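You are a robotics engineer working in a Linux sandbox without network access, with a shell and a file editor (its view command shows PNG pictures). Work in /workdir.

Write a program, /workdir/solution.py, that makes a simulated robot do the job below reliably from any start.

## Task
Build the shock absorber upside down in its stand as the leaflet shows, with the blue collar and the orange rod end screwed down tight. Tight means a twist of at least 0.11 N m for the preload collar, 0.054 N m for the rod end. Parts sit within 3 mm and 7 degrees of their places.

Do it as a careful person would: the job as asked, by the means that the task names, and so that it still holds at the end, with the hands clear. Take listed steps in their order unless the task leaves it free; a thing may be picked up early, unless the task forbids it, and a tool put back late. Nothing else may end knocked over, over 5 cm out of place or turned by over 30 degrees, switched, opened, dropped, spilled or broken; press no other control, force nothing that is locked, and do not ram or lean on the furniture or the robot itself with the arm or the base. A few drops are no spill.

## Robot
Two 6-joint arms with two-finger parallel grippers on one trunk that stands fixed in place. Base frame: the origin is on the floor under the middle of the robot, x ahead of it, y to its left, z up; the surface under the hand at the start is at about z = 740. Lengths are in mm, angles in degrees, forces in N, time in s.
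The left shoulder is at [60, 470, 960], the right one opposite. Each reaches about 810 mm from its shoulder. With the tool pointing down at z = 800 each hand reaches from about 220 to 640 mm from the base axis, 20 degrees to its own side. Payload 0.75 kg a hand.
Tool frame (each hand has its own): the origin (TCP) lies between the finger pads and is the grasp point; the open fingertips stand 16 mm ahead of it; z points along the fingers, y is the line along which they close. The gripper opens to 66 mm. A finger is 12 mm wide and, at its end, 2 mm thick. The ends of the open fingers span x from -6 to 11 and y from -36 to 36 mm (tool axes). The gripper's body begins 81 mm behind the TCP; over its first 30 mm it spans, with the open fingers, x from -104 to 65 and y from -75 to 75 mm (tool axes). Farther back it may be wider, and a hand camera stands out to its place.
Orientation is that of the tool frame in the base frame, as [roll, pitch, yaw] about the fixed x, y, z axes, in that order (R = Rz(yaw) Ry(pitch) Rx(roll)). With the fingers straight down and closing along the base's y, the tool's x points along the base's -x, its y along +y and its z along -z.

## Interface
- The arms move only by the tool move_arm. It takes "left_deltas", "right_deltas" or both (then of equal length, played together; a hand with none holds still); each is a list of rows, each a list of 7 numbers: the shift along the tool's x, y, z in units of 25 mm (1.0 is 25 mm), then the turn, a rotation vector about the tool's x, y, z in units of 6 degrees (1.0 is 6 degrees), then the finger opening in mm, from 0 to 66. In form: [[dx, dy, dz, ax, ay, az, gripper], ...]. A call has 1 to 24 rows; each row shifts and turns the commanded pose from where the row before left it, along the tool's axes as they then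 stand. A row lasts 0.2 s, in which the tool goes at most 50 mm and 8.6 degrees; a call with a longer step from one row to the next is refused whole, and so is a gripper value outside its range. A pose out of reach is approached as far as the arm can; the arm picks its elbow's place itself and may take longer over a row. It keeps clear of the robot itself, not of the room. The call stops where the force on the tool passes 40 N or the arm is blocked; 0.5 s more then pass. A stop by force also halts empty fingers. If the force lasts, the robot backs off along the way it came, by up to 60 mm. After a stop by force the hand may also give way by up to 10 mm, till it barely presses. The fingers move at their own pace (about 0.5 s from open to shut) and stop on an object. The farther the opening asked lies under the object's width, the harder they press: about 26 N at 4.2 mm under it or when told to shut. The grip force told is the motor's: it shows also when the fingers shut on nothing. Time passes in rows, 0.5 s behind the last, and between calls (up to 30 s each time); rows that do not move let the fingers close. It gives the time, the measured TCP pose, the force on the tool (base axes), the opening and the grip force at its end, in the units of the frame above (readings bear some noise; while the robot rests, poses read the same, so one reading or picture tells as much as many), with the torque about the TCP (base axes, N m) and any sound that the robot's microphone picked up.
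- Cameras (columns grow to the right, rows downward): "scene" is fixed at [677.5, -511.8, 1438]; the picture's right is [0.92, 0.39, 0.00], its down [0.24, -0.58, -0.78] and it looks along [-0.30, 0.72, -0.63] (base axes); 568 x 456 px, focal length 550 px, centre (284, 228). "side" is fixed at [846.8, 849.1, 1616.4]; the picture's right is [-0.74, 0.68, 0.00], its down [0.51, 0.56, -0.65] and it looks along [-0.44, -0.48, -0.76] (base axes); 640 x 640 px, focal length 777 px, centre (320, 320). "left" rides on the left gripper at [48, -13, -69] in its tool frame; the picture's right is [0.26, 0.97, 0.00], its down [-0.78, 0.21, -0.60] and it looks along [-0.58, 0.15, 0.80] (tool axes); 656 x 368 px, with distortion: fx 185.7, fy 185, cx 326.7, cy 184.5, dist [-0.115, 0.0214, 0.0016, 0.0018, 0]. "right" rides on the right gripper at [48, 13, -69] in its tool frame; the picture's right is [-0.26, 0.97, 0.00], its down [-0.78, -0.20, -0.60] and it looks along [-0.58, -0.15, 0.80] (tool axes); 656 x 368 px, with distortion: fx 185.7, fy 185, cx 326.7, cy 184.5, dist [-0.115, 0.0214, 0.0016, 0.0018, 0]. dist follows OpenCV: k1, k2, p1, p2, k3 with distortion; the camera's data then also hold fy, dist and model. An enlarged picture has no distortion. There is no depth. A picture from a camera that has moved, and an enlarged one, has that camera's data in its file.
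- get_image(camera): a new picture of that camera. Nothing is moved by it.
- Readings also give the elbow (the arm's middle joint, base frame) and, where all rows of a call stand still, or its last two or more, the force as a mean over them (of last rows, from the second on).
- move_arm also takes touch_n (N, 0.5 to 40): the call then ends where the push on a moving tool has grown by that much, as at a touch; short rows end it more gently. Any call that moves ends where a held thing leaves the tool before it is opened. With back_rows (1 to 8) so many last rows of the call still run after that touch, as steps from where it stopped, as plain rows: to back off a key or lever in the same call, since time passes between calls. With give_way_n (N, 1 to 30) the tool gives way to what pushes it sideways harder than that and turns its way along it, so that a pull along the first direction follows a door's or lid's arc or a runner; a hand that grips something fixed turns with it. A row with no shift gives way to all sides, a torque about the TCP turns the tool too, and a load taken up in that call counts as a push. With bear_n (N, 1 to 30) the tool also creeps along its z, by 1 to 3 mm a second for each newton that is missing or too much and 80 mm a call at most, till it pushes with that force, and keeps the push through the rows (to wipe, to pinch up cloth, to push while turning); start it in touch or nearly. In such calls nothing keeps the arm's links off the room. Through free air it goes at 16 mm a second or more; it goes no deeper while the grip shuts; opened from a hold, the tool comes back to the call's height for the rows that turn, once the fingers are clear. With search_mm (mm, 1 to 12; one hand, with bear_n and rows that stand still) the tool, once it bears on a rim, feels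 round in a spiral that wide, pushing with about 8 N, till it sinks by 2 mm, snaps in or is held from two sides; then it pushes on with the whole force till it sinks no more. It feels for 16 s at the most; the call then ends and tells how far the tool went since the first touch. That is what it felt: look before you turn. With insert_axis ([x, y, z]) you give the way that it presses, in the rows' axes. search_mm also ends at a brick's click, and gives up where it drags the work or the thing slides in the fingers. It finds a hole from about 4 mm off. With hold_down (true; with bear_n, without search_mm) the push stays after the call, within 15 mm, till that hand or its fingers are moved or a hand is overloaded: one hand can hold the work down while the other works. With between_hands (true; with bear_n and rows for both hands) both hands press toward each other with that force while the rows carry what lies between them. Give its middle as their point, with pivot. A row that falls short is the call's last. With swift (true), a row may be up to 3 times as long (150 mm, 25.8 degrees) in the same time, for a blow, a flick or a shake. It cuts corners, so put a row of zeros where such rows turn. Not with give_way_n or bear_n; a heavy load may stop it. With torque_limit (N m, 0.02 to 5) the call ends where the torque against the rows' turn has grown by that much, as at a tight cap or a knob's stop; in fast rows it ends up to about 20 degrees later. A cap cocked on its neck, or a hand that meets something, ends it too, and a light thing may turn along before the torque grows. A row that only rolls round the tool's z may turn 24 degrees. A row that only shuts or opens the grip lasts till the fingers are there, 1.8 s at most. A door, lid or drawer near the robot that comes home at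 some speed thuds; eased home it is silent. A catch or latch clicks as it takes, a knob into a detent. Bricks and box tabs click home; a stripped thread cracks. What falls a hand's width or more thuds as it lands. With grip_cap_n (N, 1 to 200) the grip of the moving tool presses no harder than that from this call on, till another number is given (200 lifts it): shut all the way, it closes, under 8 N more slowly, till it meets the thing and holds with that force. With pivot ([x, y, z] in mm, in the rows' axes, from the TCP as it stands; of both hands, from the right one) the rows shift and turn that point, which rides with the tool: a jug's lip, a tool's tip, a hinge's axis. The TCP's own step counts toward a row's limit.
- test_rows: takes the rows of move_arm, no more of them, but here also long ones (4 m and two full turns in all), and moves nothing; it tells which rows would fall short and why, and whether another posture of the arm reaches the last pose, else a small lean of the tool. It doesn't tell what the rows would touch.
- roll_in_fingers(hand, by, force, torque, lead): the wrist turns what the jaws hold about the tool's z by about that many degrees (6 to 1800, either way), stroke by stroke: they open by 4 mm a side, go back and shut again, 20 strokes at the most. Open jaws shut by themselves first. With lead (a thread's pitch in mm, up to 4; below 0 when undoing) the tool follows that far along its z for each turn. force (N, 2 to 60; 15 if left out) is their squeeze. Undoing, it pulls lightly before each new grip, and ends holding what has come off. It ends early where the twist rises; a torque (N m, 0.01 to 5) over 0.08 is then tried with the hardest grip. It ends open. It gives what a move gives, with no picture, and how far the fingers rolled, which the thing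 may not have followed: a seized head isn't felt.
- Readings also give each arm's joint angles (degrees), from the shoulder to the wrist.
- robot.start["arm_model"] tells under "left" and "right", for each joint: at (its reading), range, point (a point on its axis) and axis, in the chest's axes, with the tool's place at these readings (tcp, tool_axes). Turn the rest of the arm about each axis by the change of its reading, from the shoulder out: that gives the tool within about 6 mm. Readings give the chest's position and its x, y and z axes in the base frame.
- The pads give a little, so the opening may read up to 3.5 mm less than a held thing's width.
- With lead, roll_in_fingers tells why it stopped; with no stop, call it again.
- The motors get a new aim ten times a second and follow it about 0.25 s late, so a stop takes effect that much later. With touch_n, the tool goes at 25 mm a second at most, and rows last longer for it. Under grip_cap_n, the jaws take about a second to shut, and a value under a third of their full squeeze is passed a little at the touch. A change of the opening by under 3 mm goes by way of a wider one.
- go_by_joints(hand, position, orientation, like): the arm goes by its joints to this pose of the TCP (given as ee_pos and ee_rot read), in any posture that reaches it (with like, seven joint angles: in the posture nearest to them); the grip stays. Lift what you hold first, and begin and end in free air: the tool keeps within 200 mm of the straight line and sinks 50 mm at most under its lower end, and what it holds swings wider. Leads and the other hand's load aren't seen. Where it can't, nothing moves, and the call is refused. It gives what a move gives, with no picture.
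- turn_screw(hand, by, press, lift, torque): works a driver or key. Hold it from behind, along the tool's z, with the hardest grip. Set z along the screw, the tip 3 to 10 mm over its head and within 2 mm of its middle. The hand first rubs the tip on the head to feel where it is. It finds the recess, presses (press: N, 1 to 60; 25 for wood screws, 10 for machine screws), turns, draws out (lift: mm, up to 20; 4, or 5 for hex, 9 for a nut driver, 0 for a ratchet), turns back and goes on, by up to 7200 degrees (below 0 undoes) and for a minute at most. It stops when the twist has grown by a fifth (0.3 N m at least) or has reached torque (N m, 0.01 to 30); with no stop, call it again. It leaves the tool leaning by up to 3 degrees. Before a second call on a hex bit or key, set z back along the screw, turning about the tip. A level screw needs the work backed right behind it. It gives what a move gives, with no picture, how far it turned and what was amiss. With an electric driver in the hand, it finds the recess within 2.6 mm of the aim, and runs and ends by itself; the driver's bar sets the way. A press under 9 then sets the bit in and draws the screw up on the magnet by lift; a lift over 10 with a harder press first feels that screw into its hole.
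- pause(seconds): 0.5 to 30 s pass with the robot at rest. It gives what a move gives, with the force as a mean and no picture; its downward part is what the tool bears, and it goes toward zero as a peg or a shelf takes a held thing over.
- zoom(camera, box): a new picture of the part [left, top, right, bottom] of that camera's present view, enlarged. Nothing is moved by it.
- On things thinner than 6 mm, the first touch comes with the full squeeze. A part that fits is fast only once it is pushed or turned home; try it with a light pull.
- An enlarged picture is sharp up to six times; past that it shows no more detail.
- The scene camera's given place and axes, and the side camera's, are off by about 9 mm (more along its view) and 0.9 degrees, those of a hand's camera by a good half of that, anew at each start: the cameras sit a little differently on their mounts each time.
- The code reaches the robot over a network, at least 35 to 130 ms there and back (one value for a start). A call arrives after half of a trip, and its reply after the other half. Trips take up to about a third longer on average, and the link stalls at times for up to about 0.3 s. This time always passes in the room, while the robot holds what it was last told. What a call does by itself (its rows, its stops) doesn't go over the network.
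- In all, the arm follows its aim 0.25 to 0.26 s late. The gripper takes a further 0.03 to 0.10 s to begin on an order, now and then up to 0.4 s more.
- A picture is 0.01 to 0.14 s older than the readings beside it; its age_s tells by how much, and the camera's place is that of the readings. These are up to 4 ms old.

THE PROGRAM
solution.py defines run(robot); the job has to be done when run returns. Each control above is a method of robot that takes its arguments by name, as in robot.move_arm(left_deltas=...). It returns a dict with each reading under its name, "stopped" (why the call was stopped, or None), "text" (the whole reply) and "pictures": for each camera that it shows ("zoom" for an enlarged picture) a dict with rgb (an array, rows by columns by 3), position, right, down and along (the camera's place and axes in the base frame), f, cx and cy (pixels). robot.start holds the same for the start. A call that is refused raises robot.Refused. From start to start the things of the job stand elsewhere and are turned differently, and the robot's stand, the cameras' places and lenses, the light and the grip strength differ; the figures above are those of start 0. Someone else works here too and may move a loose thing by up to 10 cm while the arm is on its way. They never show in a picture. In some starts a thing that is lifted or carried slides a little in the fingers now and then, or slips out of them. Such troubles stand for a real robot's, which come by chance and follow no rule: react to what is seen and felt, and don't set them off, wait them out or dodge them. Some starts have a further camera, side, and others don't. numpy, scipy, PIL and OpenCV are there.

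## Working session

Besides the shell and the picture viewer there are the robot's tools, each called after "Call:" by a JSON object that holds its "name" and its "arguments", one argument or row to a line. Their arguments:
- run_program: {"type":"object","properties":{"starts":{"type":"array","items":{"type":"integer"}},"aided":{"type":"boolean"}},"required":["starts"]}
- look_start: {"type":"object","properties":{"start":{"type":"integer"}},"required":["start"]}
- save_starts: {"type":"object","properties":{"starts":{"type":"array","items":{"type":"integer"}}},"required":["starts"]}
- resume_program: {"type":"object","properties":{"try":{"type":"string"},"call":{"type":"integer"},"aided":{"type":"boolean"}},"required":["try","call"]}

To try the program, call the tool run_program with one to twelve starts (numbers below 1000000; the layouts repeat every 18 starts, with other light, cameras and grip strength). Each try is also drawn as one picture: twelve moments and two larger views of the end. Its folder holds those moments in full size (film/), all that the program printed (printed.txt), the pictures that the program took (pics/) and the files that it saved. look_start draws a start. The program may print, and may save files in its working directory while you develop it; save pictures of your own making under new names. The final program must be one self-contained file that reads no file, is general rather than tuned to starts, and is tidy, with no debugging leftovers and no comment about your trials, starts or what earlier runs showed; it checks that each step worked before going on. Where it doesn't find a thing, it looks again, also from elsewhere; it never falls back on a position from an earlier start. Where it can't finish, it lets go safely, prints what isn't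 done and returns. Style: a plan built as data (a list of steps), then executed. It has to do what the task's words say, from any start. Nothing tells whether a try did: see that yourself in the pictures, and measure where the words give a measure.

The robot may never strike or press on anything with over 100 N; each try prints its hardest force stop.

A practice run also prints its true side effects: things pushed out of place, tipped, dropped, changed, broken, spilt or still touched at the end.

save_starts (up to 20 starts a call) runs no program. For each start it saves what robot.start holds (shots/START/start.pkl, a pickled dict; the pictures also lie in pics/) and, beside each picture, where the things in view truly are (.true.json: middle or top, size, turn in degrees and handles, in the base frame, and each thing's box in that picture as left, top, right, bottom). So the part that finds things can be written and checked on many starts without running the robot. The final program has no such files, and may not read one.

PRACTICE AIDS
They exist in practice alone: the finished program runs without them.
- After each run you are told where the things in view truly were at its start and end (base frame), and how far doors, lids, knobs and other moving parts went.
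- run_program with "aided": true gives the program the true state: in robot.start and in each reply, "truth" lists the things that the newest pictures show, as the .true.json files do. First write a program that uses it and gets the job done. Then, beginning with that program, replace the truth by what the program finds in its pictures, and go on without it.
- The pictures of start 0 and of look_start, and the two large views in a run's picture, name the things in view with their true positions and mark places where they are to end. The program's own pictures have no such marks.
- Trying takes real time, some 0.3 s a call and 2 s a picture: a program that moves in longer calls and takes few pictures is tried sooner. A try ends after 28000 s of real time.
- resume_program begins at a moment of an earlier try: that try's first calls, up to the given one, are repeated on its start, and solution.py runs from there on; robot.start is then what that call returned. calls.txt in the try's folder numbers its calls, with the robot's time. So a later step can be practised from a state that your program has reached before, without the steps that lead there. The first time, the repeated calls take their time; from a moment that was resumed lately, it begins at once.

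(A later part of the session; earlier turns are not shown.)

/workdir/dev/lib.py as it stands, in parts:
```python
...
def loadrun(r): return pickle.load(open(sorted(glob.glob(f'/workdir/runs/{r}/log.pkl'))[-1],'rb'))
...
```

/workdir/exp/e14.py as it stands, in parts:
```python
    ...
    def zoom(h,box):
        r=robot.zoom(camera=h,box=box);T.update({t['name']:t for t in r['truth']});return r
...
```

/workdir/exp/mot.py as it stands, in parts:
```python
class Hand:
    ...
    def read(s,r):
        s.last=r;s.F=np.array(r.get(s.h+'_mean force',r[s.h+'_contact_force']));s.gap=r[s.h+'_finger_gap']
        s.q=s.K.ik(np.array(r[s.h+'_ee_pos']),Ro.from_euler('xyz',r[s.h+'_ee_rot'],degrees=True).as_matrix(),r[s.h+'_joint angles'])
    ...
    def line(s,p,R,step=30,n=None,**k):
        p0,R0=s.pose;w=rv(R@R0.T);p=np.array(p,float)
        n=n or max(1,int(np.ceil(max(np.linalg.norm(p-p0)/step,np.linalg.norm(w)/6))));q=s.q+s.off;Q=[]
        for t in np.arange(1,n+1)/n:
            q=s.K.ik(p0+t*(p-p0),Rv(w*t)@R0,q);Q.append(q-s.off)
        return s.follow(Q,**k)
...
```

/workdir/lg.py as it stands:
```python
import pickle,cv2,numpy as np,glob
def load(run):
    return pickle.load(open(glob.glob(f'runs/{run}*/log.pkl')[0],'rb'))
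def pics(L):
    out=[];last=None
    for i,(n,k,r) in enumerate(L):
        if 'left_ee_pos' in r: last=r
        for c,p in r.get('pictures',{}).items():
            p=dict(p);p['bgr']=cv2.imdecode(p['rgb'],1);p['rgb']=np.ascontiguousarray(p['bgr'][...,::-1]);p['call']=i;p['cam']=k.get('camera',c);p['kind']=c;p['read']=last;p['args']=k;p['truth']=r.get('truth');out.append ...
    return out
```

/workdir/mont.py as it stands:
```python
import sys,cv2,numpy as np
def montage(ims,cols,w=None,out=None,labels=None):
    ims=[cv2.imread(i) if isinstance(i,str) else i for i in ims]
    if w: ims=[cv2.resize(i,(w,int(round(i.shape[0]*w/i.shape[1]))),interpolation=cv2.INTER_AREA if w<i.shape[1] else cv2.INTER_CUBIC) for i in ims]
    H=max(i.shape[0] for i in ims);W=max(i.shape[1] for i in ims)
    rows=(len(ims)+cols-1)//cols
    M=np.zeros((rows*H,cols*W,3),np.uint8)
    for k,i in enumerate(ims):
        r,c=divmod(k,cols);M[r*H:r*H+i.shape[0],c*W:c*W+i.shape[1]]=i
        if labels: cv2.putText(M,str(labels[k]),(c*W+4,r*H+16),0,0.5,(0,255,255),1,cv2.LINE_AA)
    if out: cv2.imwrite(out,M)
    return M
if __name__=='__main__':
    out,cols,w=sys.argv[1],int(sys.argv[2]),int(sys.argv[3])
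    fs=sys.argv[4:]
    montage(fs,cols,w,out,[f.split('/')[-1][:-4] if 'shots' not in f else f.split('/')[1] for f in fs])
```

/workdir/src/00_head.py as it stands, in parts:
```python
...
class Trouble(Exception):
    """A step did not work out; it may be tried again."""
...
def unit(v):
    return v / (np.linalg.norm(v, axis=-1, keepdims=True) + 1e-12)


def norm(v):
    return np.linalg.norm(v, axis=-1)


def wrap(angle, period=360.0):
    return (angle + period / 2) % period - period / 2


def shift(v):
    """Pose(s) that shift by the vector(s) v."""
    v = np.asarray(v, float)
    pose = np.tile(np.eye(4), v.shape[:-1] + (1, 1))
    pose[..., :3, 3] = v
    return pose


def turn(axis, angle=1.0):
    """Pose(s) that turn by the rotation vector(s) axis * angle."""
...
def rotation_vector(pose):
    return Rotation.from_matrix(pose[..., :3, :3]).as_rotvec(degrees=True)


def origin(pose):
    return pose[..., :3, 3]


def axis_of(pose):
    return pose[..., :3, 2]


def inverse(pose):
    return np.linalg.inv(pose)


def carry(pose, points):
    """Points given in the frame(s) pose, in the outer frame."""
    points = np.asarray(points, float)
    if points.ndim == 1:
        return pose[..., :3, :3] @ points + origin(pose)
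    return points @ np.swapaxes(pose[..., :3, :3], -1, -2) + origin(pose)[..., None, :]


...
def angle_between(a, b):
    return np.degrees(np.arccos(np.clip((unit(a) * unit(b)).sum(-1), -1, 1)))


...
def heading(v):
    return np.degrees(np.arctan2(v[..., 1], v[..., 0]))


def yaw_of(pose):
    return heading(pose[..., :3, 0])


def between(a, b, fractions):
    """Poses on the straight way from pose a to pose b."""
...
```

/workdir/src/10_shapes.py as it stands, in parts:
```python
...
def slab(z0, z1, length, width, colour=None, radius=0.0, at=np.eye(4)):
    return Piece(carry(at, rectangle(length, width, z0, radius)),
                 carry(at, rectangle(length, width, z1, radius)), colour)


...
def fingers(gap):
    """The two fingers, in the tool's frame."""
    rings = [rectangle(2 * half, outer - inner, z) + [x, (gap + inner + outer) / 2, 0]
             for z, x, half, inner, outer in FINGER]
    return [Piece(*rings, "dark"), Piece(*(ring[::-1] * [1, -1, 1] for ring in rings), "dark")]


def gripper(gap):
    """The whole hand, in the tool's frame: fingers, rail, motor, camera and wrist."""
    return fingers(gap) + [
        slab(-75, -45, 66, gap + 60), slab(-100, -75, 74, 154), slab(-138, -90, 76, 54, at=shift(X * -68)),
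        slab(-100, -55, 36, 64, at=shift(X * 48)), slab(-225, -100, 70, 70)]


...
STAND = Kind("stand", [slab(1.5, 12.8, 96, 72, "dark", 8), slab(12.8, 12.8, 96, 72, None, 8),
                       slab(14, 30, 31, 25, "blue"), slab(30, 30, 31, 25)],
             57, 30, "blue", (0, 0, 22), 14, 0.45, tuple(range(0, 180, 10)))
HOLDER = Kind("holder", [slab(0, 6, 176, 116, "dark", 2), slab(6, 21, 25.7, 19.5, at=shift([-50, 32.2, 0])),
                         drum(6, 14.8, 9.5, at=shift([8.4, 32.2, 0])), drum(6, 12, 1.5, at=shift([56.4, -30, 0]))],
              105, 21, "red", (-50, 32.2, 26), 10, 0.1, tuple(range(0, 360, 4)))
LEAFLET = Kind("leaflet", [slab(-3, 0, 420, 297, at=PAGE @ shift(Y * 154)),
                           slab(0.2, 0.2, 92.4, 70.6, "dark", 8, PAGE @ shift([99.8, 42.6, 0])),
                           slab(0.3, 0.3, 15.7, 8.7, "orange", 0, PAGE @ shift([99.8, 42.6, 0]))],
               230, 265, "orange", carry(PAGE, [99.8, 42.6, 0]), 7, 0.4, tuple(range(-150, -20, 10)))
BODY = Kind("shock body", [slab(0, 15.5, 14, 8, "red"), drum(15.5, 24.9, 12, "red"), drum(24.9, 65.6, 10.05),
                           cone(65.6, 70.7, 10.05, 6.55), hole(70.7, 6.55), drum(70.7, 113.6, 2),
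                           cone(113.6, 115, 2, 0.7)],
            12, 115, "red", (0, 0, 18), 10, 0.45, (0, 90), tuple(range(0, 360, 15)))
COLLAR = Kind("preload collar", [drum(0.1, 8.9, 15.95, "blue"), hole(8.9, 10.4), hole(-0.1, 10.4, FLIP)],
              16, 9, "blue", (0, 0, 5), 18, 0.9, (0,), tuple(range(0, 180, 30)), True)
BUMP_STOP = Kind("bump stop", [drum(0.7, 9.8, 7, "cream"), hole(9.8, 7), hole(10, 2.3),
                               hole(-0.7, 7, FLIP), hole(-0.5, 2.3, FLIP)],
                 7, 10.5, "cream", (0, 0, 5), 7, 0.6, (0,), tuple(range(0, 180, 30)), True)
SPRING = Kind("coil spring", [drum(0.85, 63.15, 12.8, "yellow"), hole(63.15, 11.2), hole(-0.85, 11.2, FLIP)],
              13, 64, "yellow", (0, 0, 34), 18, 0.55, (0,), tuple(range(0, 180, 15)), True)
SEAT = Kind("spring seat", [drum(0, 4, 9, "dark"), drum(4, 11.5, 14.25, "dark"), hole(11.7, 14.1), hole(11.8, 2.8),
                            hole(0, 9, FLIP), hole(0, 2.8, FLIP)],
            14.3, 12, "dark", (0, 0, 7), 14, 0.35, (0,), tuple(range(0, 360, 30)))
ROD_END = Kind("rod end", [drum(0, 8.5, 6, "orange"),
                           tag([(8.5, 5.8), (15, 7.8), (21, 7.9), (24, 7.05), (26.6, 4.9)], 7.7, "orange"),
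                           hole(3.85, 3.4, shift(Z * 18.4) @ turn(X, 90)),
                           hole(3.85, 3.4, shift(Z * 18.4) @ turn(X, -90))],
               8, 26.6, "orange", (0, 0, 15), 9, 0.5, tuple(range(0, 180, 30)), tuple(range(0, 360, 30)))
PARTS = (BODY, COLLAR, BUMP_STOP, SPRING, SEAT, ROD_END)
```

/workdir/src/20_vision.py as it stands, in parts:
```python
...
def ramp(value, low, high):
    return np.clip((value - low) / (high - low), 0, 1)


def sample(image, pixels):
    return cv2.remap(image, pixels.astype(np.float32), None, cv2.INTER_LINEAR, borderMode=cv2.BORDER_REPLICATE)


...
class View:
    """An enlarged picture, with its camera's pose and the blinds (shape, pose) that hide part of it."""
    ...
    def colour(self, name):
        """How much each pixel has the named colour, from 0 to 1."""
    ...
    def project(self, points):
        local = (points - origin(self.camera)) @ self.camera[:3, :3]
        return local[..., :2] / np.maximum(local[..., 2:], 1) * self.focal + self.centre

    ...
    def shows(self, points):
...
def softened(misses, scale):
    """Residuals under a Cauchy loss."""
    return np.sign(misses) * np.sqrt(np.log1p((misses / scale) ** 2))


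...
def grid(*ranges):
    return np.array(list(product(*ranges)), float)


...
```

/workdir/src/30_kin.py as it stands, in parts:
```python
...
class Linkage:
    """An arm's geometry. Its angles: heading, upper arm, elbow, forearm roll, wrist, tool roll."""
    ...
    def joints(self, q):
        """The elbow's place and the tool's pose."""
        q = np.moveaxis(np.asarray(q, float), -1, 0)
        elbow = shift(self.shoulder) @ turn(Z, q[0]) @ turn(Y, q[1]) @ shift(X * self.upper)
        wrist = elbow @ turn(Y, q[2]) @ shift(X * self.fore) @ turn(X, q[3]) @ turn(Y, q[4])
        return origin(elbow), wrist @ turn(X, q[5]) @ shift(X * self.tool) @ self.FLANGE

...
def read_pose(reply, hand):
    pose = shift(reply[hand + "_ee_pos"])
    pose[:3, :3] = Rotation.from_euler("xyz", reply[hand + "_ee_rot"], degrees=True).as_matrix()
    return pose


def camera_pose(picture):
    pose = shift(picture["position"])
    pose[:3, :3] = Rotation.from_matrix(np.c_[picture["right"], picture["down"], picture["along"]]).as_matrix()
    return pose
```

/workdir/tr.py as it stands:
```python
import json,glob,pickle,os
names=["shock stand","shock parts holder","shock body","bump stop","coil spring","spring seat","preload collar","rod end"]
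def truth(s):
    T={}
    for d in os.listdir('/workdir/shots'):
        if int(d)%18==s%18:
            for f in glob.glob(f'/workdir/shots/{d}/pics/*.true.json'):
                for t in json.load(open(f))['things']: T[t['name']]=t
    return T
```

```bash
cd /workdir && sed -i 's/hole(11.7, 14.1), hole(11.8, 2.8)/hole(11.5, 14.25), hole(11.8, 2.9)/' src/10_shapes.py && cat >> src/10_shapes.py <<'E'
@dataclass(frozen=True)
class Handling:
    """How a thing is gripped and where it goes."""

    width: float                # across the grip
    hold: float                 # height over its foot at which the pads take it
    level: float                # height of its foot over the bench when it is in its place
    lean: float                 # how far the hand may lean while it puts the thing there
    rights: float = 0.0         # the tilt from which it safely rights itself when set down
    grip_every: int = 15        # angle between the sides from which it can be gripped
    pad_x: float = 3.0          # where across the pads its axis goes
    thread: float = 0.0         # length of its thread
    pitch: float = 0.0
    twist: float = 0.0          # N m that count as tight


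HANDLING = {
    STAND: Handling(31, 23, 0, 20, grip_every=90),
    BODY: Handling(20, 50, 15, 60),
    COLLAR: Handling(32, 5.5, 40.8, 20, 30, pad_x=2.0, thread=3, pitch=1, twist=0.11),
    BUMP_STOP: Handling(14, 6, 86.3, 20, 20),
    SPRING: Handling(26, 48, 49.5, 20),
    SEAT: Handling(28.5, 7, 109.3, 20, 30),
    ROD_END: Handling(8, 15, 122.5, 0, 10, grip_every=180, pad_x=0.5, thread=3, pitch=0.5, twist=0.054),
}
PAD_Z = 12.0
DOWN = turn(Y, 180)


E
cat > src/40_arm.py <<'E'
class Arm:
    """One arm: its calibration, its camera, and its motion through the play of its soft joints."""

    PLAY = np.array([0.16, 0.7, 0.45, 0.13, 0.18, 0.15])

    def __init__(self, robot, hand):
        self.robot, self.hand = robot, hand
        self.linkage = Linkage(robot.start, hand)
        self.side = np.sign(self.linkage.shoulder[1])
        self.lens = robot.get_image(camera=hand)["pictures"][hand]
        self.told_mount = self.mount = inverse(read_pose(robot.start, hand)) @ camera_pose(self.lens)
        self.offsets = np.zeros(6)
        self.opening = 66.0
        self.load, self.load_pose = None, None
        self._read(robot.start)
        self.command, self.play = self.reading, np.zeros(6)

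    def _read(self, reply):
        pose = read_pose(reply, self.hand)
        self.reading = self.linkage.angles(pose)
        self.gap = reply[self.hand + "_finger_gap"]
        self.twist = -float(np.dot(reply[self.hand + "_ft_torque"], axis_of(pose)))

    @property
    def angles(self):
        return self.reading + self.offsets

    @property
    def pose(self):
        return self.linkage.pose(self.angles)

    def distance(self, points):
        """How far points lie from the shoulder, seen from above."""
        return norm((points - self.linkage.shoulder)[..., :2])

    def strain(self, angles):
        """How awkward postures are; infinite for those that the arm cannot take."""
        q = angles - self.offsets
        inside = ((q > self.linkage.low + 4) & (q < self.linkage.high - 4)).all(-1)
        _, _, elbow, forearm, wrist, roll = np.moveaxis(q, -1, 0)
        cost = 3 * ramp(elbow, 45, 22) ** 2 + ramp(wrist, 40, 20) + (forearm / 50) ** 2 + (roll / 150) ** 2
        return np.where(inside & (elbow > 21) & (wrist > 20), cost, np.inf)

    def _send(self, commands, **options):
        """Play joint commands as rows. Gives the reason if the robot stopped early."""
        poses = self.linkage.pose(np.vstack([self.command, commands]))
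        steps = inverse(poses[:-1]) @ poses[1:]
        rows = np.c_[origin(steps) / 25, rotation_vector(steps) / 6, np.full(len(steps), self.opening)].round(7)
        for first in range(0, len(rows), 24):
            reply = self.robot.move_arm(**{self.hand + "_deltas": rows[first:first + 24].tolist()}, **options)
            self._read(reply)
            self.command = commands[min(first + 24, len(rows)) - 1]
            if reply["stopped"]:
                self.command, self.play = self.reading, np.zeros(6)
                return reply["stopped"]
        return None

    def follow(self, path):
        """Move through joint angles, leading each joint by its play."""
        start, last, play, commands = self.angles, self.angles, self.play, []
        for angles in path:
            moving = abs(angles - last) > 0.04
            play = np.where(moving, np.sign(angles - last) * self.PLAY, play)
            last = np.where(moving, angles, last)
            commands.append(self.command + angles - start + play - self.play)
        stopped = self._send(commands + commands[-1:] * 2)
        if stopped:
            raise Trouble(f"the {self.hand} arm was stopped: {stopped}")
        short = abs(path[-1] - start)[:5].max() < 3
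        self.play = np.clip(play + short * (path[-1] - self.angles), -self.PLAY, self.PLAY)

    def move(self, goal, step=25.0):
        """Move the tool straight to a pose."""
        start = self.pose
        rows = max(norm(origin(goal) - origin(start)) / step, norm(rotation_vector(goal @ inverse(start))) / 6)
        self.follow(self.linkage.angles(between(start, goal, np.linspace(0, 1, int(rows) + 2)[1:])))

    def nudge(self, point, sideways, down=0.0):
        """Shift a point of the tool a little; sideways only by the joints with the least play."""
        angles = self.linkage.angles(shift(-down * Z) @ self.pose)
        fine = np.eye(6)[[0, 4]]
        rates = (carry(self.linkage.pose(angles + 0.1 * fine), point) - carry(self.linkage.pose(angles), point)) * 10
        angles = angles + np.clip(np.linalg.solve(rates[:, :2].T, sideways[:2]), -1.5, 1.5) @ fine
        self.follow(np.linspace(self.angles, angles, 3 + int(abs(down) / 4))[1:])

    def settle(self, goal, point, tolerance=1.0):
        """Correct until a point of the tool is where the pose goal has it."""
        for _ in range(8):
            error = carry(goal, point) - carry(self.pose, point)
            if abs(error[2]) > 1.2 * tolerance or norm(error[:2]) > 3 * tolerance:
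                self.move(goal, 4)
            elif norm(error[:2]) > tolerance:
                self.nudge(point, error)
            else:
                return

    def lower(self, point, line, height, step, tolerance):
        """Lower a point of the tool along the z axis of the pose line. Gives whether it got to the height."""
        pressed, waited = 0.0, 0
        for _ in range(60):
            here = carry(self.pose, point)
            error = origin(line) + axis_of(line) * (here - origin(line))[2] / axis_of(line)[2] - here
            aside = norm(error) > tolerance and waited < 5
            if pressed > 5 or (here[2] < height + 0.5 and not aside):
                break
            waited = waited + 1 if aside else 0
            down = 0.0 if aside else np.clip(here[2] - height, 1.2, step)
            self.nudge(point, error * (norm(error) > 0.4 * tolerance), down)
            pressed = max(0.0, pressed + 0.9 * down - here[2] + carry(self.pose, point)[2])
        if pressed > 1:
            self.bear(-pressed)
        return pressed <= 5

    def bear(self, depth):
        """Aim deeper by so many mm, each of which adds about a newton on what the tool rests on."""
        self._send([self.linkage.angles(shift(-depth * Z) @ self.linkage.pose(self.command))])

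    def roll(self, angle, rate, **options):
        """Turn the tool about its own axis, by rate degrees a row."""
        shares = np.linspace(0, 1, int(abs(angle) / rate) + 2)[1:]
        return self._send(self.command + np.outer(shares, np.eye(6)[5] * angle), **options)

    def grip(self, opening):
        self.opening = float(np.clip(opening, 0, 66))
        self._send([self.command])

    def holds(self, kind):
        """Whether the shut fingers stand as wide as this thing is."""
        return self.opening == 0 and -3.8 < self.gap - HANDLING[kind].width < 1.2

    def release(self, opening):
        self.load = self.load_pose = None
        self.grip(opening)

    def view(self, box):
        picture = self.robot.zoom(camera=self.hand, box=[int(edge) for edge in box])["pictures"]["zoom"]
        reading = self.linkage.angles(camera_pose(picture) @ inverse(self.told_mount))
        tool = self.linkage.pose(reading + self.offsets)
        return View(picture, tool @ self.mount, [(fingers(self.gap), tool)])

    def look(self, points, margin):
        """A view that takes in these points and so many mm around them."""
        around = (np.reshape(points, (-1, 1, 3)) + margin * np.vstack([np.eye(3), -np.eye(3)])).reshape(-1, 3)
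        local = carry(inverse(self.pose @ self.mount), around)
        flat = local[:, :2] / np.maximum(local[:, 2:], 0.4 * norm(local)[:, None])
        squared = (flat ** 2).sum(1, keepdims=True)
        bent = flat * (1 + self.lens["dist"][0] * squared + self.lens["dist"][1] * squared ** 2)
        pixels = bent * self.lens["f"] + [self.lens["cx"], self.lens["cy"]]
        size = np.array(self.lens["rgb"].shape[1::-1])
        low, high = np.clip([pixels.min(0), pixels.max(0)], 0, size)
        half = np.clip((high - low) / 2, 55, 170)
        middle = np.clip((low + high) / 2, half, size - half)
        return self.view(np.r_[middle - half, middle + half])


def calibrate(sightings):
    """Set the arms' joint offsets from sightings (arm, kind, tool pose, seen pose) of things flat on the bench."""
    arms = list(dict.fromkeys(sighting[0] for sighting in sightings))
    records = [(arm, kind, arm.linkage.angles(tool) - arm.offsets, inverse(tool) @ seen)
               for arm, kind, tool, seen in sightings]

    def residuals(x, scale):
        offsets = dict(zip(arms, x.reshape(-1, 6)))
        misfits = [x / 2.5]
        for landmark in dict.fromkeys(record[1] for record in records):
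            poses = np.array([arm.linkage.pose(reading + offsets[arm]) @ local
                              for arm, kind, reading, local in records if kind is landmark])
            free = np.c_[origin(poses)[:, :2], 2 * wrap(yaw_of(poses) - yaw_of(poses[0]), 180)]
            known = np.c_[(origin(poses)[:, 2] - TABLE) / 2, 1.5 * np.degrees(axis_of(poses)[:, :2])]
            misfits.append(2 * scale * softened(np.c_[free - free.mean(0), known], scale).ravel())
        return np.concatenate(misfits)

    x = np.concatenate([arm.offsets for arm in arms])
    for scale in (30, 4, 1):
        x = least_squares(residuals, x, args=(scale,), max_nfev=15).x
    for arm, offsets in zip(arms, x.reshape(-1, 6)):
        arm.offsets = offsets


E
cat > src/50_bench.py <<'E'
# ------------------------------------------------------ the bench, planning

def skin(shape, spacing):
    """Points spread over the sides and tops of a shape."""
    points = []
    for piece in (piece for piece in shape if not piece.flat):
        rings = piece.corners.reshape(2, -1, 3)
        sides = np.roll(rings, -1, 1) - rings

        def shares(length):
            return np.linspace(0, 1, int(length.max() / spacing) + 2)[:, None, None]

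        lower, upper = ((ring + shares(norm(sides)) * side).reshape(-1, 3) for ring, side in zip(rings, sides))
        points += [upper + shares(norm(way)) * way for way in (lower - upper, upper.mean(0) - upper)]
    points = np.vstack([each.reshape(-1, 3) for each in points])
    points = points[np.argsort(-points[:, 2], kind="stable")]
    return points[np.unique(np.round(points / spacing), axis=0, return_index=True)[1]]


def levelled(pose):
    return shift([*origin(pose)[:2], TABLE]) @ turn(Z, yaw_of(pose))


def squared_up(kind, pose):
    """The same place of a round thing, with its own y axis level, or along the base's if it stands."""
    if len(kind.yaws) > 1:
        return pose
    axis = axis_of(pose) * (-1 if kind.reversible and axis_of(pose)[2] < 0 else 1)
    return shift(kind.middle(pose)) @ turn(Z, heading(axis)) @ turn(Y, angle_between(axis, Z)) \
        @ shift(-Z * kind.height / 2)


def hovering(poses, height):
    """Tool poses raised, and drawn aside so that the camera sees past what the fingers hold."""
    return shift(Z * height - 22 * unit(poses[..., :3, 0] * [1, 1, 0])) @ poses


def backed(poses, distance):
    return poses @ shift(-Z * distance)


@dataclass
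class Transfer:
    """How a thing is taken and where it is put: grip is the tool's pose in the thing's frame."""

    cost: float
    arm: Arm = None
    grip: np.ndarray = None
    taken: np.ndarray = None
    target: np.ndarray = None


class Bench:
    """What is known to be on the bench, and the search for poses that keep clear of it."""

    CELL = 5
    ROWS, COLUMNS = np.arange(180, 680, CELL), np.arange(-480, 480, CELL)
    CELLS = grid(ROWS, COLUMNS, [TABLE])
    SKINS = {kind: skin(kind.shape[kind is HOLDER:], 15 if kind is LEAFLET else 5)
             for kind in (STAND, HOLDER, LEAFLET, *PARTS)}

    def __init__(self):
        self.places = {}
        self.built = []
        self.room = np.zeros(len(self.CELLS))
        self.clutter = np.zeros((0, 3))

    def blinds(self, *but):
        return [(kind.shape, pose) for kind, pose in self.places.items() if kind in PARTS and kind not in but]

    def over(self, kind, points, margin):
        """Which points lie over a thing, or within margin of that."""
        if kind not in self.places:
            return np.zeros(points.shape[:-1], bool)
        frame = levelled(self.places[kind])
        corners = carry(inverse(frame) @ self.places[kind], kind.corners())[:, :2]
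        local = carry(inverse(frame), points)[..., :2]
        return ((local > corners.min(0) - margin) & (local < corners.max(0) + margin)).all(-1)

    def floor(self, points, margin=1.5):
        return TABLE + np.maximum(6.0 * self.over(HOLDER, points, margin), 14.0 * self.over(STAND, points, margin))

    def chart(self, views):
        """Map the bare bench and, with a guess at its height, whatever else lies there."""
        seen, bare, coloured = np.zeros((3, len(self.CELLS)), bool)
        for view in views:
            shown, pixels = view.shows(self.CELLS), view.project(self.CELLS)[None]
            seen |= shown
            bare |= shown & (sample(view.colour("bench"), pixels)[0] > 0.5)
            coloured |= shown & (sample(view.colour("yellow") + view.colour("blue"), pixels)[0] > 0.5)
        known = np.any([self.over(kind, self.CELLS, 10) for kind in self.places], 0)

        def patches(cells):
            image = cells.reshape(len(self.ROWS), -1).astype(np.uint8)
            return cv2.morphologyEx(image, cv2.MORPH_OPEN, np.ones((3, 3), np.uint8))

        self.room = self.CELL * cv2.distanceTransform(1 - patches(~bare & ~known), cv2.DIST_L2, 5).ravel()
        clutter = patches(seen & ~bare & ~known)
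        clutter[1::2] = clutter[:, 1::2] = 0
        clutter = clutter.ravel() > 0
        self.clutter = np.vstack([self.CELLS[clutter] + 12 * Z, self.CELLS[clutter & ~coloured] + 42 * Z])

    def clearance(self, arm, angles, opening, points, load=()):
        """How near the hand, its load (pieces in the tool's frame) and the arm come to points, up to 40 mm."""
        pieces = gripper(opening) + list(load)
        normals, offsets = np.vstack([p.normals for p in pieces]), np.concatenate([p.offsets for p in pieces])
        high = points[points[:, 2] > TABLE + 100]
        result = []
        for elbow, pose in zip(*arm.linkage.joints(angles)):
            local = (points - origin(pose)) @ pose[:3, :3]
            local = local[(local[:, 2] < (100 if load else 40)) & (norm(local[:, :2]) < 150)]
            nearest = (local @ normals.T - offsets).reshape(-1, 6).max(1).min(initial=40)
            wrist = carry(pose, -Z * arm.linkage.tool)
            for a, b, radius in ((arm.linkage.shoulder, elbow, 45), (elbow, wrist, 35)):
                along = np.clip((high - a) @ (b - a) / norm(b - a) ** 2, 0, 1)
                nearest = (norm(high - a - np.outer(along, b - a)) - radius).min(initial=nearest)
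            result.append(nearest)
        return np.array(result)

    def solids(self, *but):
        return np.vstack([np.zeros((0, 3))] + [carry(pose, self.SKINS[kind])
                                               for kind, pose in self.places.items() if kind not in but])

    def cost(self, arm, poses, opening, *but):
        """How awkward and how tight tool poses are; infinite where they are impossible."""
        angles = arm.linkage.angles(poses.reshape(-1, 4, 4))
        corners = np.vstack([piece.corners for piece in gripper(opening)])
        placed = carry(poses.reshape(-1, 4, 4), corners)
        above = placed[..., 2] - self.floor(placed) - np.where(corners[:, 2] > 0, 0, 6)
        cost = arm.strain(angles) + np.where(above.min(1) > -0.7, 2 * ramp(above.min(1), 1.2, -0.7), np.inf)
        leaflet = self.solids(*(kind for kind in self.places if kind is not LEAFLET))
        for points, least, ample, weight in ((leaflet, 4, 35, 4), (self.solids(LEAFLET, *but), 0.3, 9, 4),
                                             (self.clutter, -np.inf, 14, 8)):
            possible = np.isfinite(cost)
            if possible.any():
                clear = self.clearance(arm, angles[possible], opening, points)
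                cost[possible] += np.where(clear > least, weight * ramp(clear, ample, max(least, -6)) ** 2, np.inf)
        return cost.reshape(poses.shape[:-2])

    def route(self, arm, goal):
        """Joint angles that lead to a pose: directly where there is room, else over the top."""
        load = []
        if arm.load:
            load = [slab(0, arm.load.height, 2 * arm.load.radius, 2 * arm.load.radius, at=arm.load_pose)]

        def raised(pose, height):
            pose = shift(Z * max(0, height - origin(pose)[2])) @ pose
            reach = carry(pose, -Z * arm.linkage.tool) - arm.linkage.shoulder
            excess = norm(reach[:2]) - np.sqrt(590 ** 2 - reach[2] ** 2)
            return shift(-unit(reach * [1, 1, 0]) * max(0, excess)) @ pose

        heights = np.arange(min(origin(arm.pose)[2], origin(goal)[2]) + 30, 1130, 30)
        detours = [[]] + [[raised(arm.pose, height), raised(goal, height)] for height in heights]
        points, routes = np.vstack([self.solids(), self.clutter + 20 * Z]), []
        for detour in detours:
            stops = np.vstack([arm.angles, arm.linkage.angles(np.array(detour + [goal]))])
            path = np.vstack([np.linspace(a, b, int(abs(b - a) @ [0.3, 0.3, 0.2, 0.15, 0.15, 0.15]) + 2)[1:]
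                              for a, b in zip(stops, stops[1:])])
            both = np.vstack([arm.angles, path])
            lowest = carry(arm.linkage.pose(both), np.vstack([p.corners for p in gripper(arm.gap) + load]))
            clear = np.minimum(self.clearance(arm, both, arm.gap, points, load), lowest[..., 2].min(1) - TABLE - 6)
            if clear.min() >= min(22, clear[0] - 2, clear[-1] - 2):
                return path
            routes.append((clear.min(), path))
        clear, path = max(routes, key=lambda route: route[0])
        if clear < 2:
            raise Trouble(f"there is no free way for the {arm.hand} arm")
        return path

    def seated(self, kind):
        """The pose that a part has in its place."""
        if kind is BODY or BODY not in self.built:
            return self.places[STAND] @ shift(Z * HANDLING[kind].level)
        return self.places[BODY] @ shift(Z * (HANDLING[kind].level - HANDLING[BODY].level))

    def way_in(self, kind):
        """How far over its place a part meets the slot or the tip of the shaft."""
        return (STAND.height if kind is BODY else HANDLING[BODY].level + BODY.height) - HANDLING[kind].level

    def mounting_costs(self, arm, kind, grips):
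        """The turns in which a part can go to its place, and the cost of each with each grip."""
        handling = HANDLING[kind]
        targets = self.seated(kind) @ turn(Z, np.arange(0, 360, 180 if kind is BODY else 15))
        down = shift(Z * handling.thread) @ targets[:, None] @ grips
        entry = shift(Z * (self.way_in(kind) + 10)) @ targets[:, None] @ grips
        stages = [down, entry, hovering(entry, 8)]
        if kind is ROD_END:
            stages += [down @ turn(Z, angle) for angle in (30, 60, 90)]
        return targets, np.max([self.cost(arm, stage, handling.width + 10, kind) for stage in stages], 0)

    def resting_costs(self, arm, builder, kind, grips):
        """Upright poses on the bare bench within the builder's reach, and the cost of each with each grip."""
        cells = self.CELLS[(self.room >= 25) & (builder.distance(self.CELLS) < 572)][::3]
        room = self.room[(self.room >= 25) & (builder.distance(self.CELLS) < 572)][::3]
        for margin in range(60, 15, -10):
            for other in (other for other in self.places if other is not kind):
                taken = self.over(other, cells, margin + (60 if other is LEAFLET else -5 if other is HOLDER else 5))
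                room = np.where(taken, np.minimum(room, margin - 10), room)
        scores = (6 * ramp(room, 55, 10) ** 2 + 2 * ramp(builder.distance(cells), 520, 572) ** 2
                  + 4 * ramp(arm.distance(cells), 540, 720) + norm(cells - origin(arm.pose)) / 1000)
        scores[room < 20] = np.inf
        spots = []
        while len(spots) < 4 and np.isfinite(scores).any():
            spots.append((cells[scores.argmin()], scores.min()))
            scores[norm(cells - spots[-1][0]) < 50] = np.inf
        if not spots:
            raise Trouble(f"there is no room to set the {kind.name} down")
        tilts = np.arange(-HANDLING[kind].rights, HANDLING[kind].rights + 1, 10)
        ways = list(product(spots, range(0, 360, 30), tilts))
        targets = np.array([shift(spot + Z * kind.radius * np.sin(np.radians(abs(tilt)))) @ turn(Z, yaw) @ turn(Y, tilt)
                            for (spot, _), yaw, tilt in ways])
        extra = np.array([score + abs(tilt) / 4 for (_, score), _, tilt in ways])
        down = targets[:, None] @ grips
        above = arm.strain(arm.linkage.angles(hovering(down, 50)))
        return targets, np.maximum(self.cost(arm, down, HANDLING[kind].width + 12, kind), above) + extra[:, None]

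    def transfer(self, arm, kind, placing_costs, most_lean):
        """The cheapest way for an arm to take a thing so that it can put it down at one of the given costs."""
        handling, place = HANDLING[kind], squared_up(kind, self.places[kind])
        ends = [place]
        if kind.reversible and axis_of(place)[2] < 0.5:
            ends.append(place @ shift(Z * kind.height) @ turn(Y, 180))
        sides = np.arange(0, 360, handling.grip_every)
        best = Transfer(np.inf)
        leans = sorted(np.arange(-most_lean, most_lean + 1, 10), key=abs)
        for lean, shallower, end in product(leans, (0, 2, 4), ends):
            extra = (lean / 18) ** 2 + 0.6 * shallower
            if extra >= best.cost:
                continue
            grips = (shift(Z * handling.hold) @ turn(Z, sides) @ turn(Y, lean) @ DOWN
                     @ shift([-handling.pad_x, 0, -PAD_Z - shallower]))
            tools = end @ grips
            stages = (tools, backed(tools, 25), backed(tools, 90), shift(Z * 35) @ tools)
            taking = np.max([self.cost(arm, stage, handling.width + 14, kind) for stage in stages], 0)
            taking += extra + (np.degrees(tools[:, 2, 1]) / 7) ** 2
            if taking.min() >= best.cost:
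                continue
            targets, placing = placing_costs(grips if kind is BODY else grips[:1])
            total = taking + placing.min(0)
            if total.min() < best.cost:
                best = Transfer(total.min(), arm, grips[total.argmin()], tools[total.argmin()])
        return best


E
python - <<'E'
s=open('/workdir/src/20_vision.py').read()
s=s.replace('''    "dark":''','''    "bench": lambda r, y, light: ramp(light, 0.4, 0.55) * ramp(abs(r) + abs(y), 0.3, 0.2),
    "dark":''')
open('/workdir/src/20_vision.py','w').write(s)
E
cd dev && cat > p1.py <<'E'
from lib import *
import tr
st=loadrun('023_start54')[0][2];st['pictures']={c:dict(p,rgb=cv2.imdecode(p['rgb'],1)) for c,p in st['pictures'].items()}
class R:
    start=st
    def get_image(s,camera): return st
LF={0:(343,601,-89),1:(421,516,-89),2:(442,505,-90),10:(393,585,-89),13:(400,423,-86)}
KN={STAND:'shock stand',HOLDER:'shock parts holder',LEAFLET:'leaflet'};KN.update({k:k.name for k in PARTS})
def desc(t):
    if not np.isfinite(t.cost): return 'inf'
    return f"{t.cost:.1f}(l{angle_between(axis_of(t.grip),-Z):.0f})"
for s in eval(sys.argv[1]):
    T=tr.truth(s);B=Bench();A=[Arm(R(),h) for h in ('left','right')]
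    for k,n in KN.items():
        t=T.get(n)
        if t is None and k is LEAFLET and s in LF: t=dict(centre=[*LF[s][:2],873],yaw=LF[s][2],tilt=0)
        if t is None: continue
        Rm=turn(Z,t['yaw'])
        if t['tilt']>80: Rm=turn(Z,{1:15,8:90,11:85}[s])@turn(Y,90)
        B.places[k]=shift(np.array(t['centre'])+.3*Z)@Rm@shift(-Z*k.height/2)
    pts=[];room=np.minimum(B.CELLS[:,0]-min(t['centre'][0] for t in T.values())+30,100)
    for n,t in T.items():
        if n not in KN.values() and 'size' in t:
            l=carry(inverse(shift(t['centre'])@turn(Z,t['yaw'])),B.CELLS)[:,:2];d=norm(np.maximum(abs(l)-np.array(t['size'][:2])/2,0));room=np.minimum(room,d);c=B.CELLS[d==0][::3];pts+=[c+12*Z]+([c+42*Z] if t['size'][2]>20 else [])
    B.clutter=np.vstack(pts);B.room=room;out=[];t0=time.time()
    d=A[0].distance(origin(B.places[STAND]))
    if d>575: B.places[STAND]=shift(unit((A[0].linkage.shoulder-origin(B.places[STAND]))*[1,1,0])*40)@B.places[STAND]
    for k in PARTS:
        m=[B.transfer(a,k,lambda g:B.mounting_costs(a,k,g),HANDLING[k].lean) for a in (A if k is BODY else A[:1])];o='/'.join(map(desc,m))
        if k is not BODY and m[0].cost>8: o+=' relay '+'/'.join(desc(B.transfer(a,k,lambda g:B.resting_costs(a,A[0],k,g),60)) for a in A)
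        out.append(k.name[-4:]+' '+o);B.places[k]=B.seated(k);B.built.append(k)
        if HANDLING[k].pitch:
            tool=B.places[k]@shift(Z*(HANDLING[k].hold+PAD_Z))@DOWN;q=A[0].linkage.angles(tool);c=B.cost(A[0],tool@turn(Z,np.arange(-165,166,15)-q[5]),40,*B.built);out[-1]+=' '+''.join('#' if x>50 else str(min(9,int(x))) for x in c)
    print(s,int(d),' | '.join(out),round(time.time()-t0),flush=True)
E
export OMP_NUM_THREADS=1 OPENBLAS_NUM_THREADS=1; (timeout 550 python p1.py "range(9)" & timeout 550 python p1.py "range(9,18)"; wait) | sort -n
```

```text
0 373 body 0.3(l0)/inf | llar inf relay 0.3(l0)/8.7(l30) 11000000000000000000001 | stop inf relay 8.8(l40)/3.8(l0) | ring 0.0(l0) | seat 0.6(l0) |  end inf relay 15.5(l40)/4.6(l0) 10000000000000000000001 10
1 568 body 4.6(l30)/4.9(l30) | llar inf relay 0.3(l0)/3.5(l10) 11000000000000000000011 | stop 1.5(l10) | ring inf relay 7.3(l40)/11.2(l40) | seat inf relay inf/2.0(l0) |  end inf relay inf/1.7(l10) 22111111111111111111122 10
9 564 body 4.5(l30)/20.7(l60) | llar inf relay inf/10.1(l30) 11000000000000000000011 | stop 4.2(l20) | ring 1.3(l10) | seat inf relay inf/3.8(l20) |  end inf relay inf/3.7(l20) 11111100000000000111111 8
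10 430 body 0.3(l0)/inf | llar inf relay 2.5(l0)/inf 11111000000000000000011 | stop inf relay 10.1(l40)/3.0(l10) | ring 0.3(l10) | seat 0.4(l0) |  end 2.2(l0) 11101000000000000000011 8
11 455 body 5.8(l30)/5.0(l30) | llar inf relay inf/1.2(l0) 1#4#3010000000000010012 | stop 3.2(l10) | ring inf relay 21.4(l60)/12.4(l50) | seat 1.3(l10) |  end inf relay 12.6(l50)/1.3(l0) 11232200000000000001011 8
12 488 body 1.5(l10)/inf | llar inf relay 0.3(l0)/8.7(l30) 11000000000000000000011 | stop 0.7(l0) | ring 0.3(l0) | seat 1.8(l20) |  end 4.3(l0) 11000000000000000000011 6
13 612 body 8.9(l40)/3.5(l20) | llar inf relay 5.8(l20)/6.5(l20) 11100000000000000000111 | stop inf relay inf/5.7(l10) | ring 1.5(l10) | seat inf relay inf/3.5(l10) |  end 2.7(l0) 22221111111111111112222 12
14 477 body 6.4(l30)/3.4(l20) | llar inf relay 17.7(l40)/2.9(l0) 4############34######## | stop 2.3(l10) | ring inf relay inf/0.8(l0) | seat 2.4(l10) |  end inf relay 6.0(l20)/inf 413###12#22321212323#33 8
15 504 body 6.5(l30)/6.3(l30) | llar inf relay 0.3(l0)/1.2(l0) 10000000000000000000001 | stop 3.2(l20) | ring 3.4(l20) | seat inf relay inf/1.2(l0) |  end 0.6(l0) 10000000000000000000001 5
16 469 body 1.8(l20)/5.3(l30) | llar inf relay inf/2.1(l0) 11000000000000000000001 | stop 1.6(l10) | ring inf relay 7.5(l40)/2.0(l10) | seat inf relay inf/2.1(l0) |  end inf relay inf/2.1(l0) 11000000000000000000001 6
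17 375 body 0.9(l10)/inf | llar inf relay 0.5(l0)/1.2(l0) ##211001000000001012114 | stop 1.2(l10) | ring inf relay 7.2(l40)/1.2(l0) | seat 0.8(l10) |  end 4.1(l0) ####2####32322222####43 6Traceback (most recent call last):
  File "/workdir/dev/p1.py", line 25, in <module>
    B.clutter=np.vstack(pts);B.room=room;out=[];t0=time.time()
              ~~~~~~~~~^^^^^
    return _nx.concatenate(arrs, 0, dtype=dtype, casting=casting)
           ~~~~~~~~~~~~~~~^^^^^^^^^^^^^^^^^^^^^^^^^^^^^^^^^^^^^^^
ValueError: need at least one array to concatenate
```

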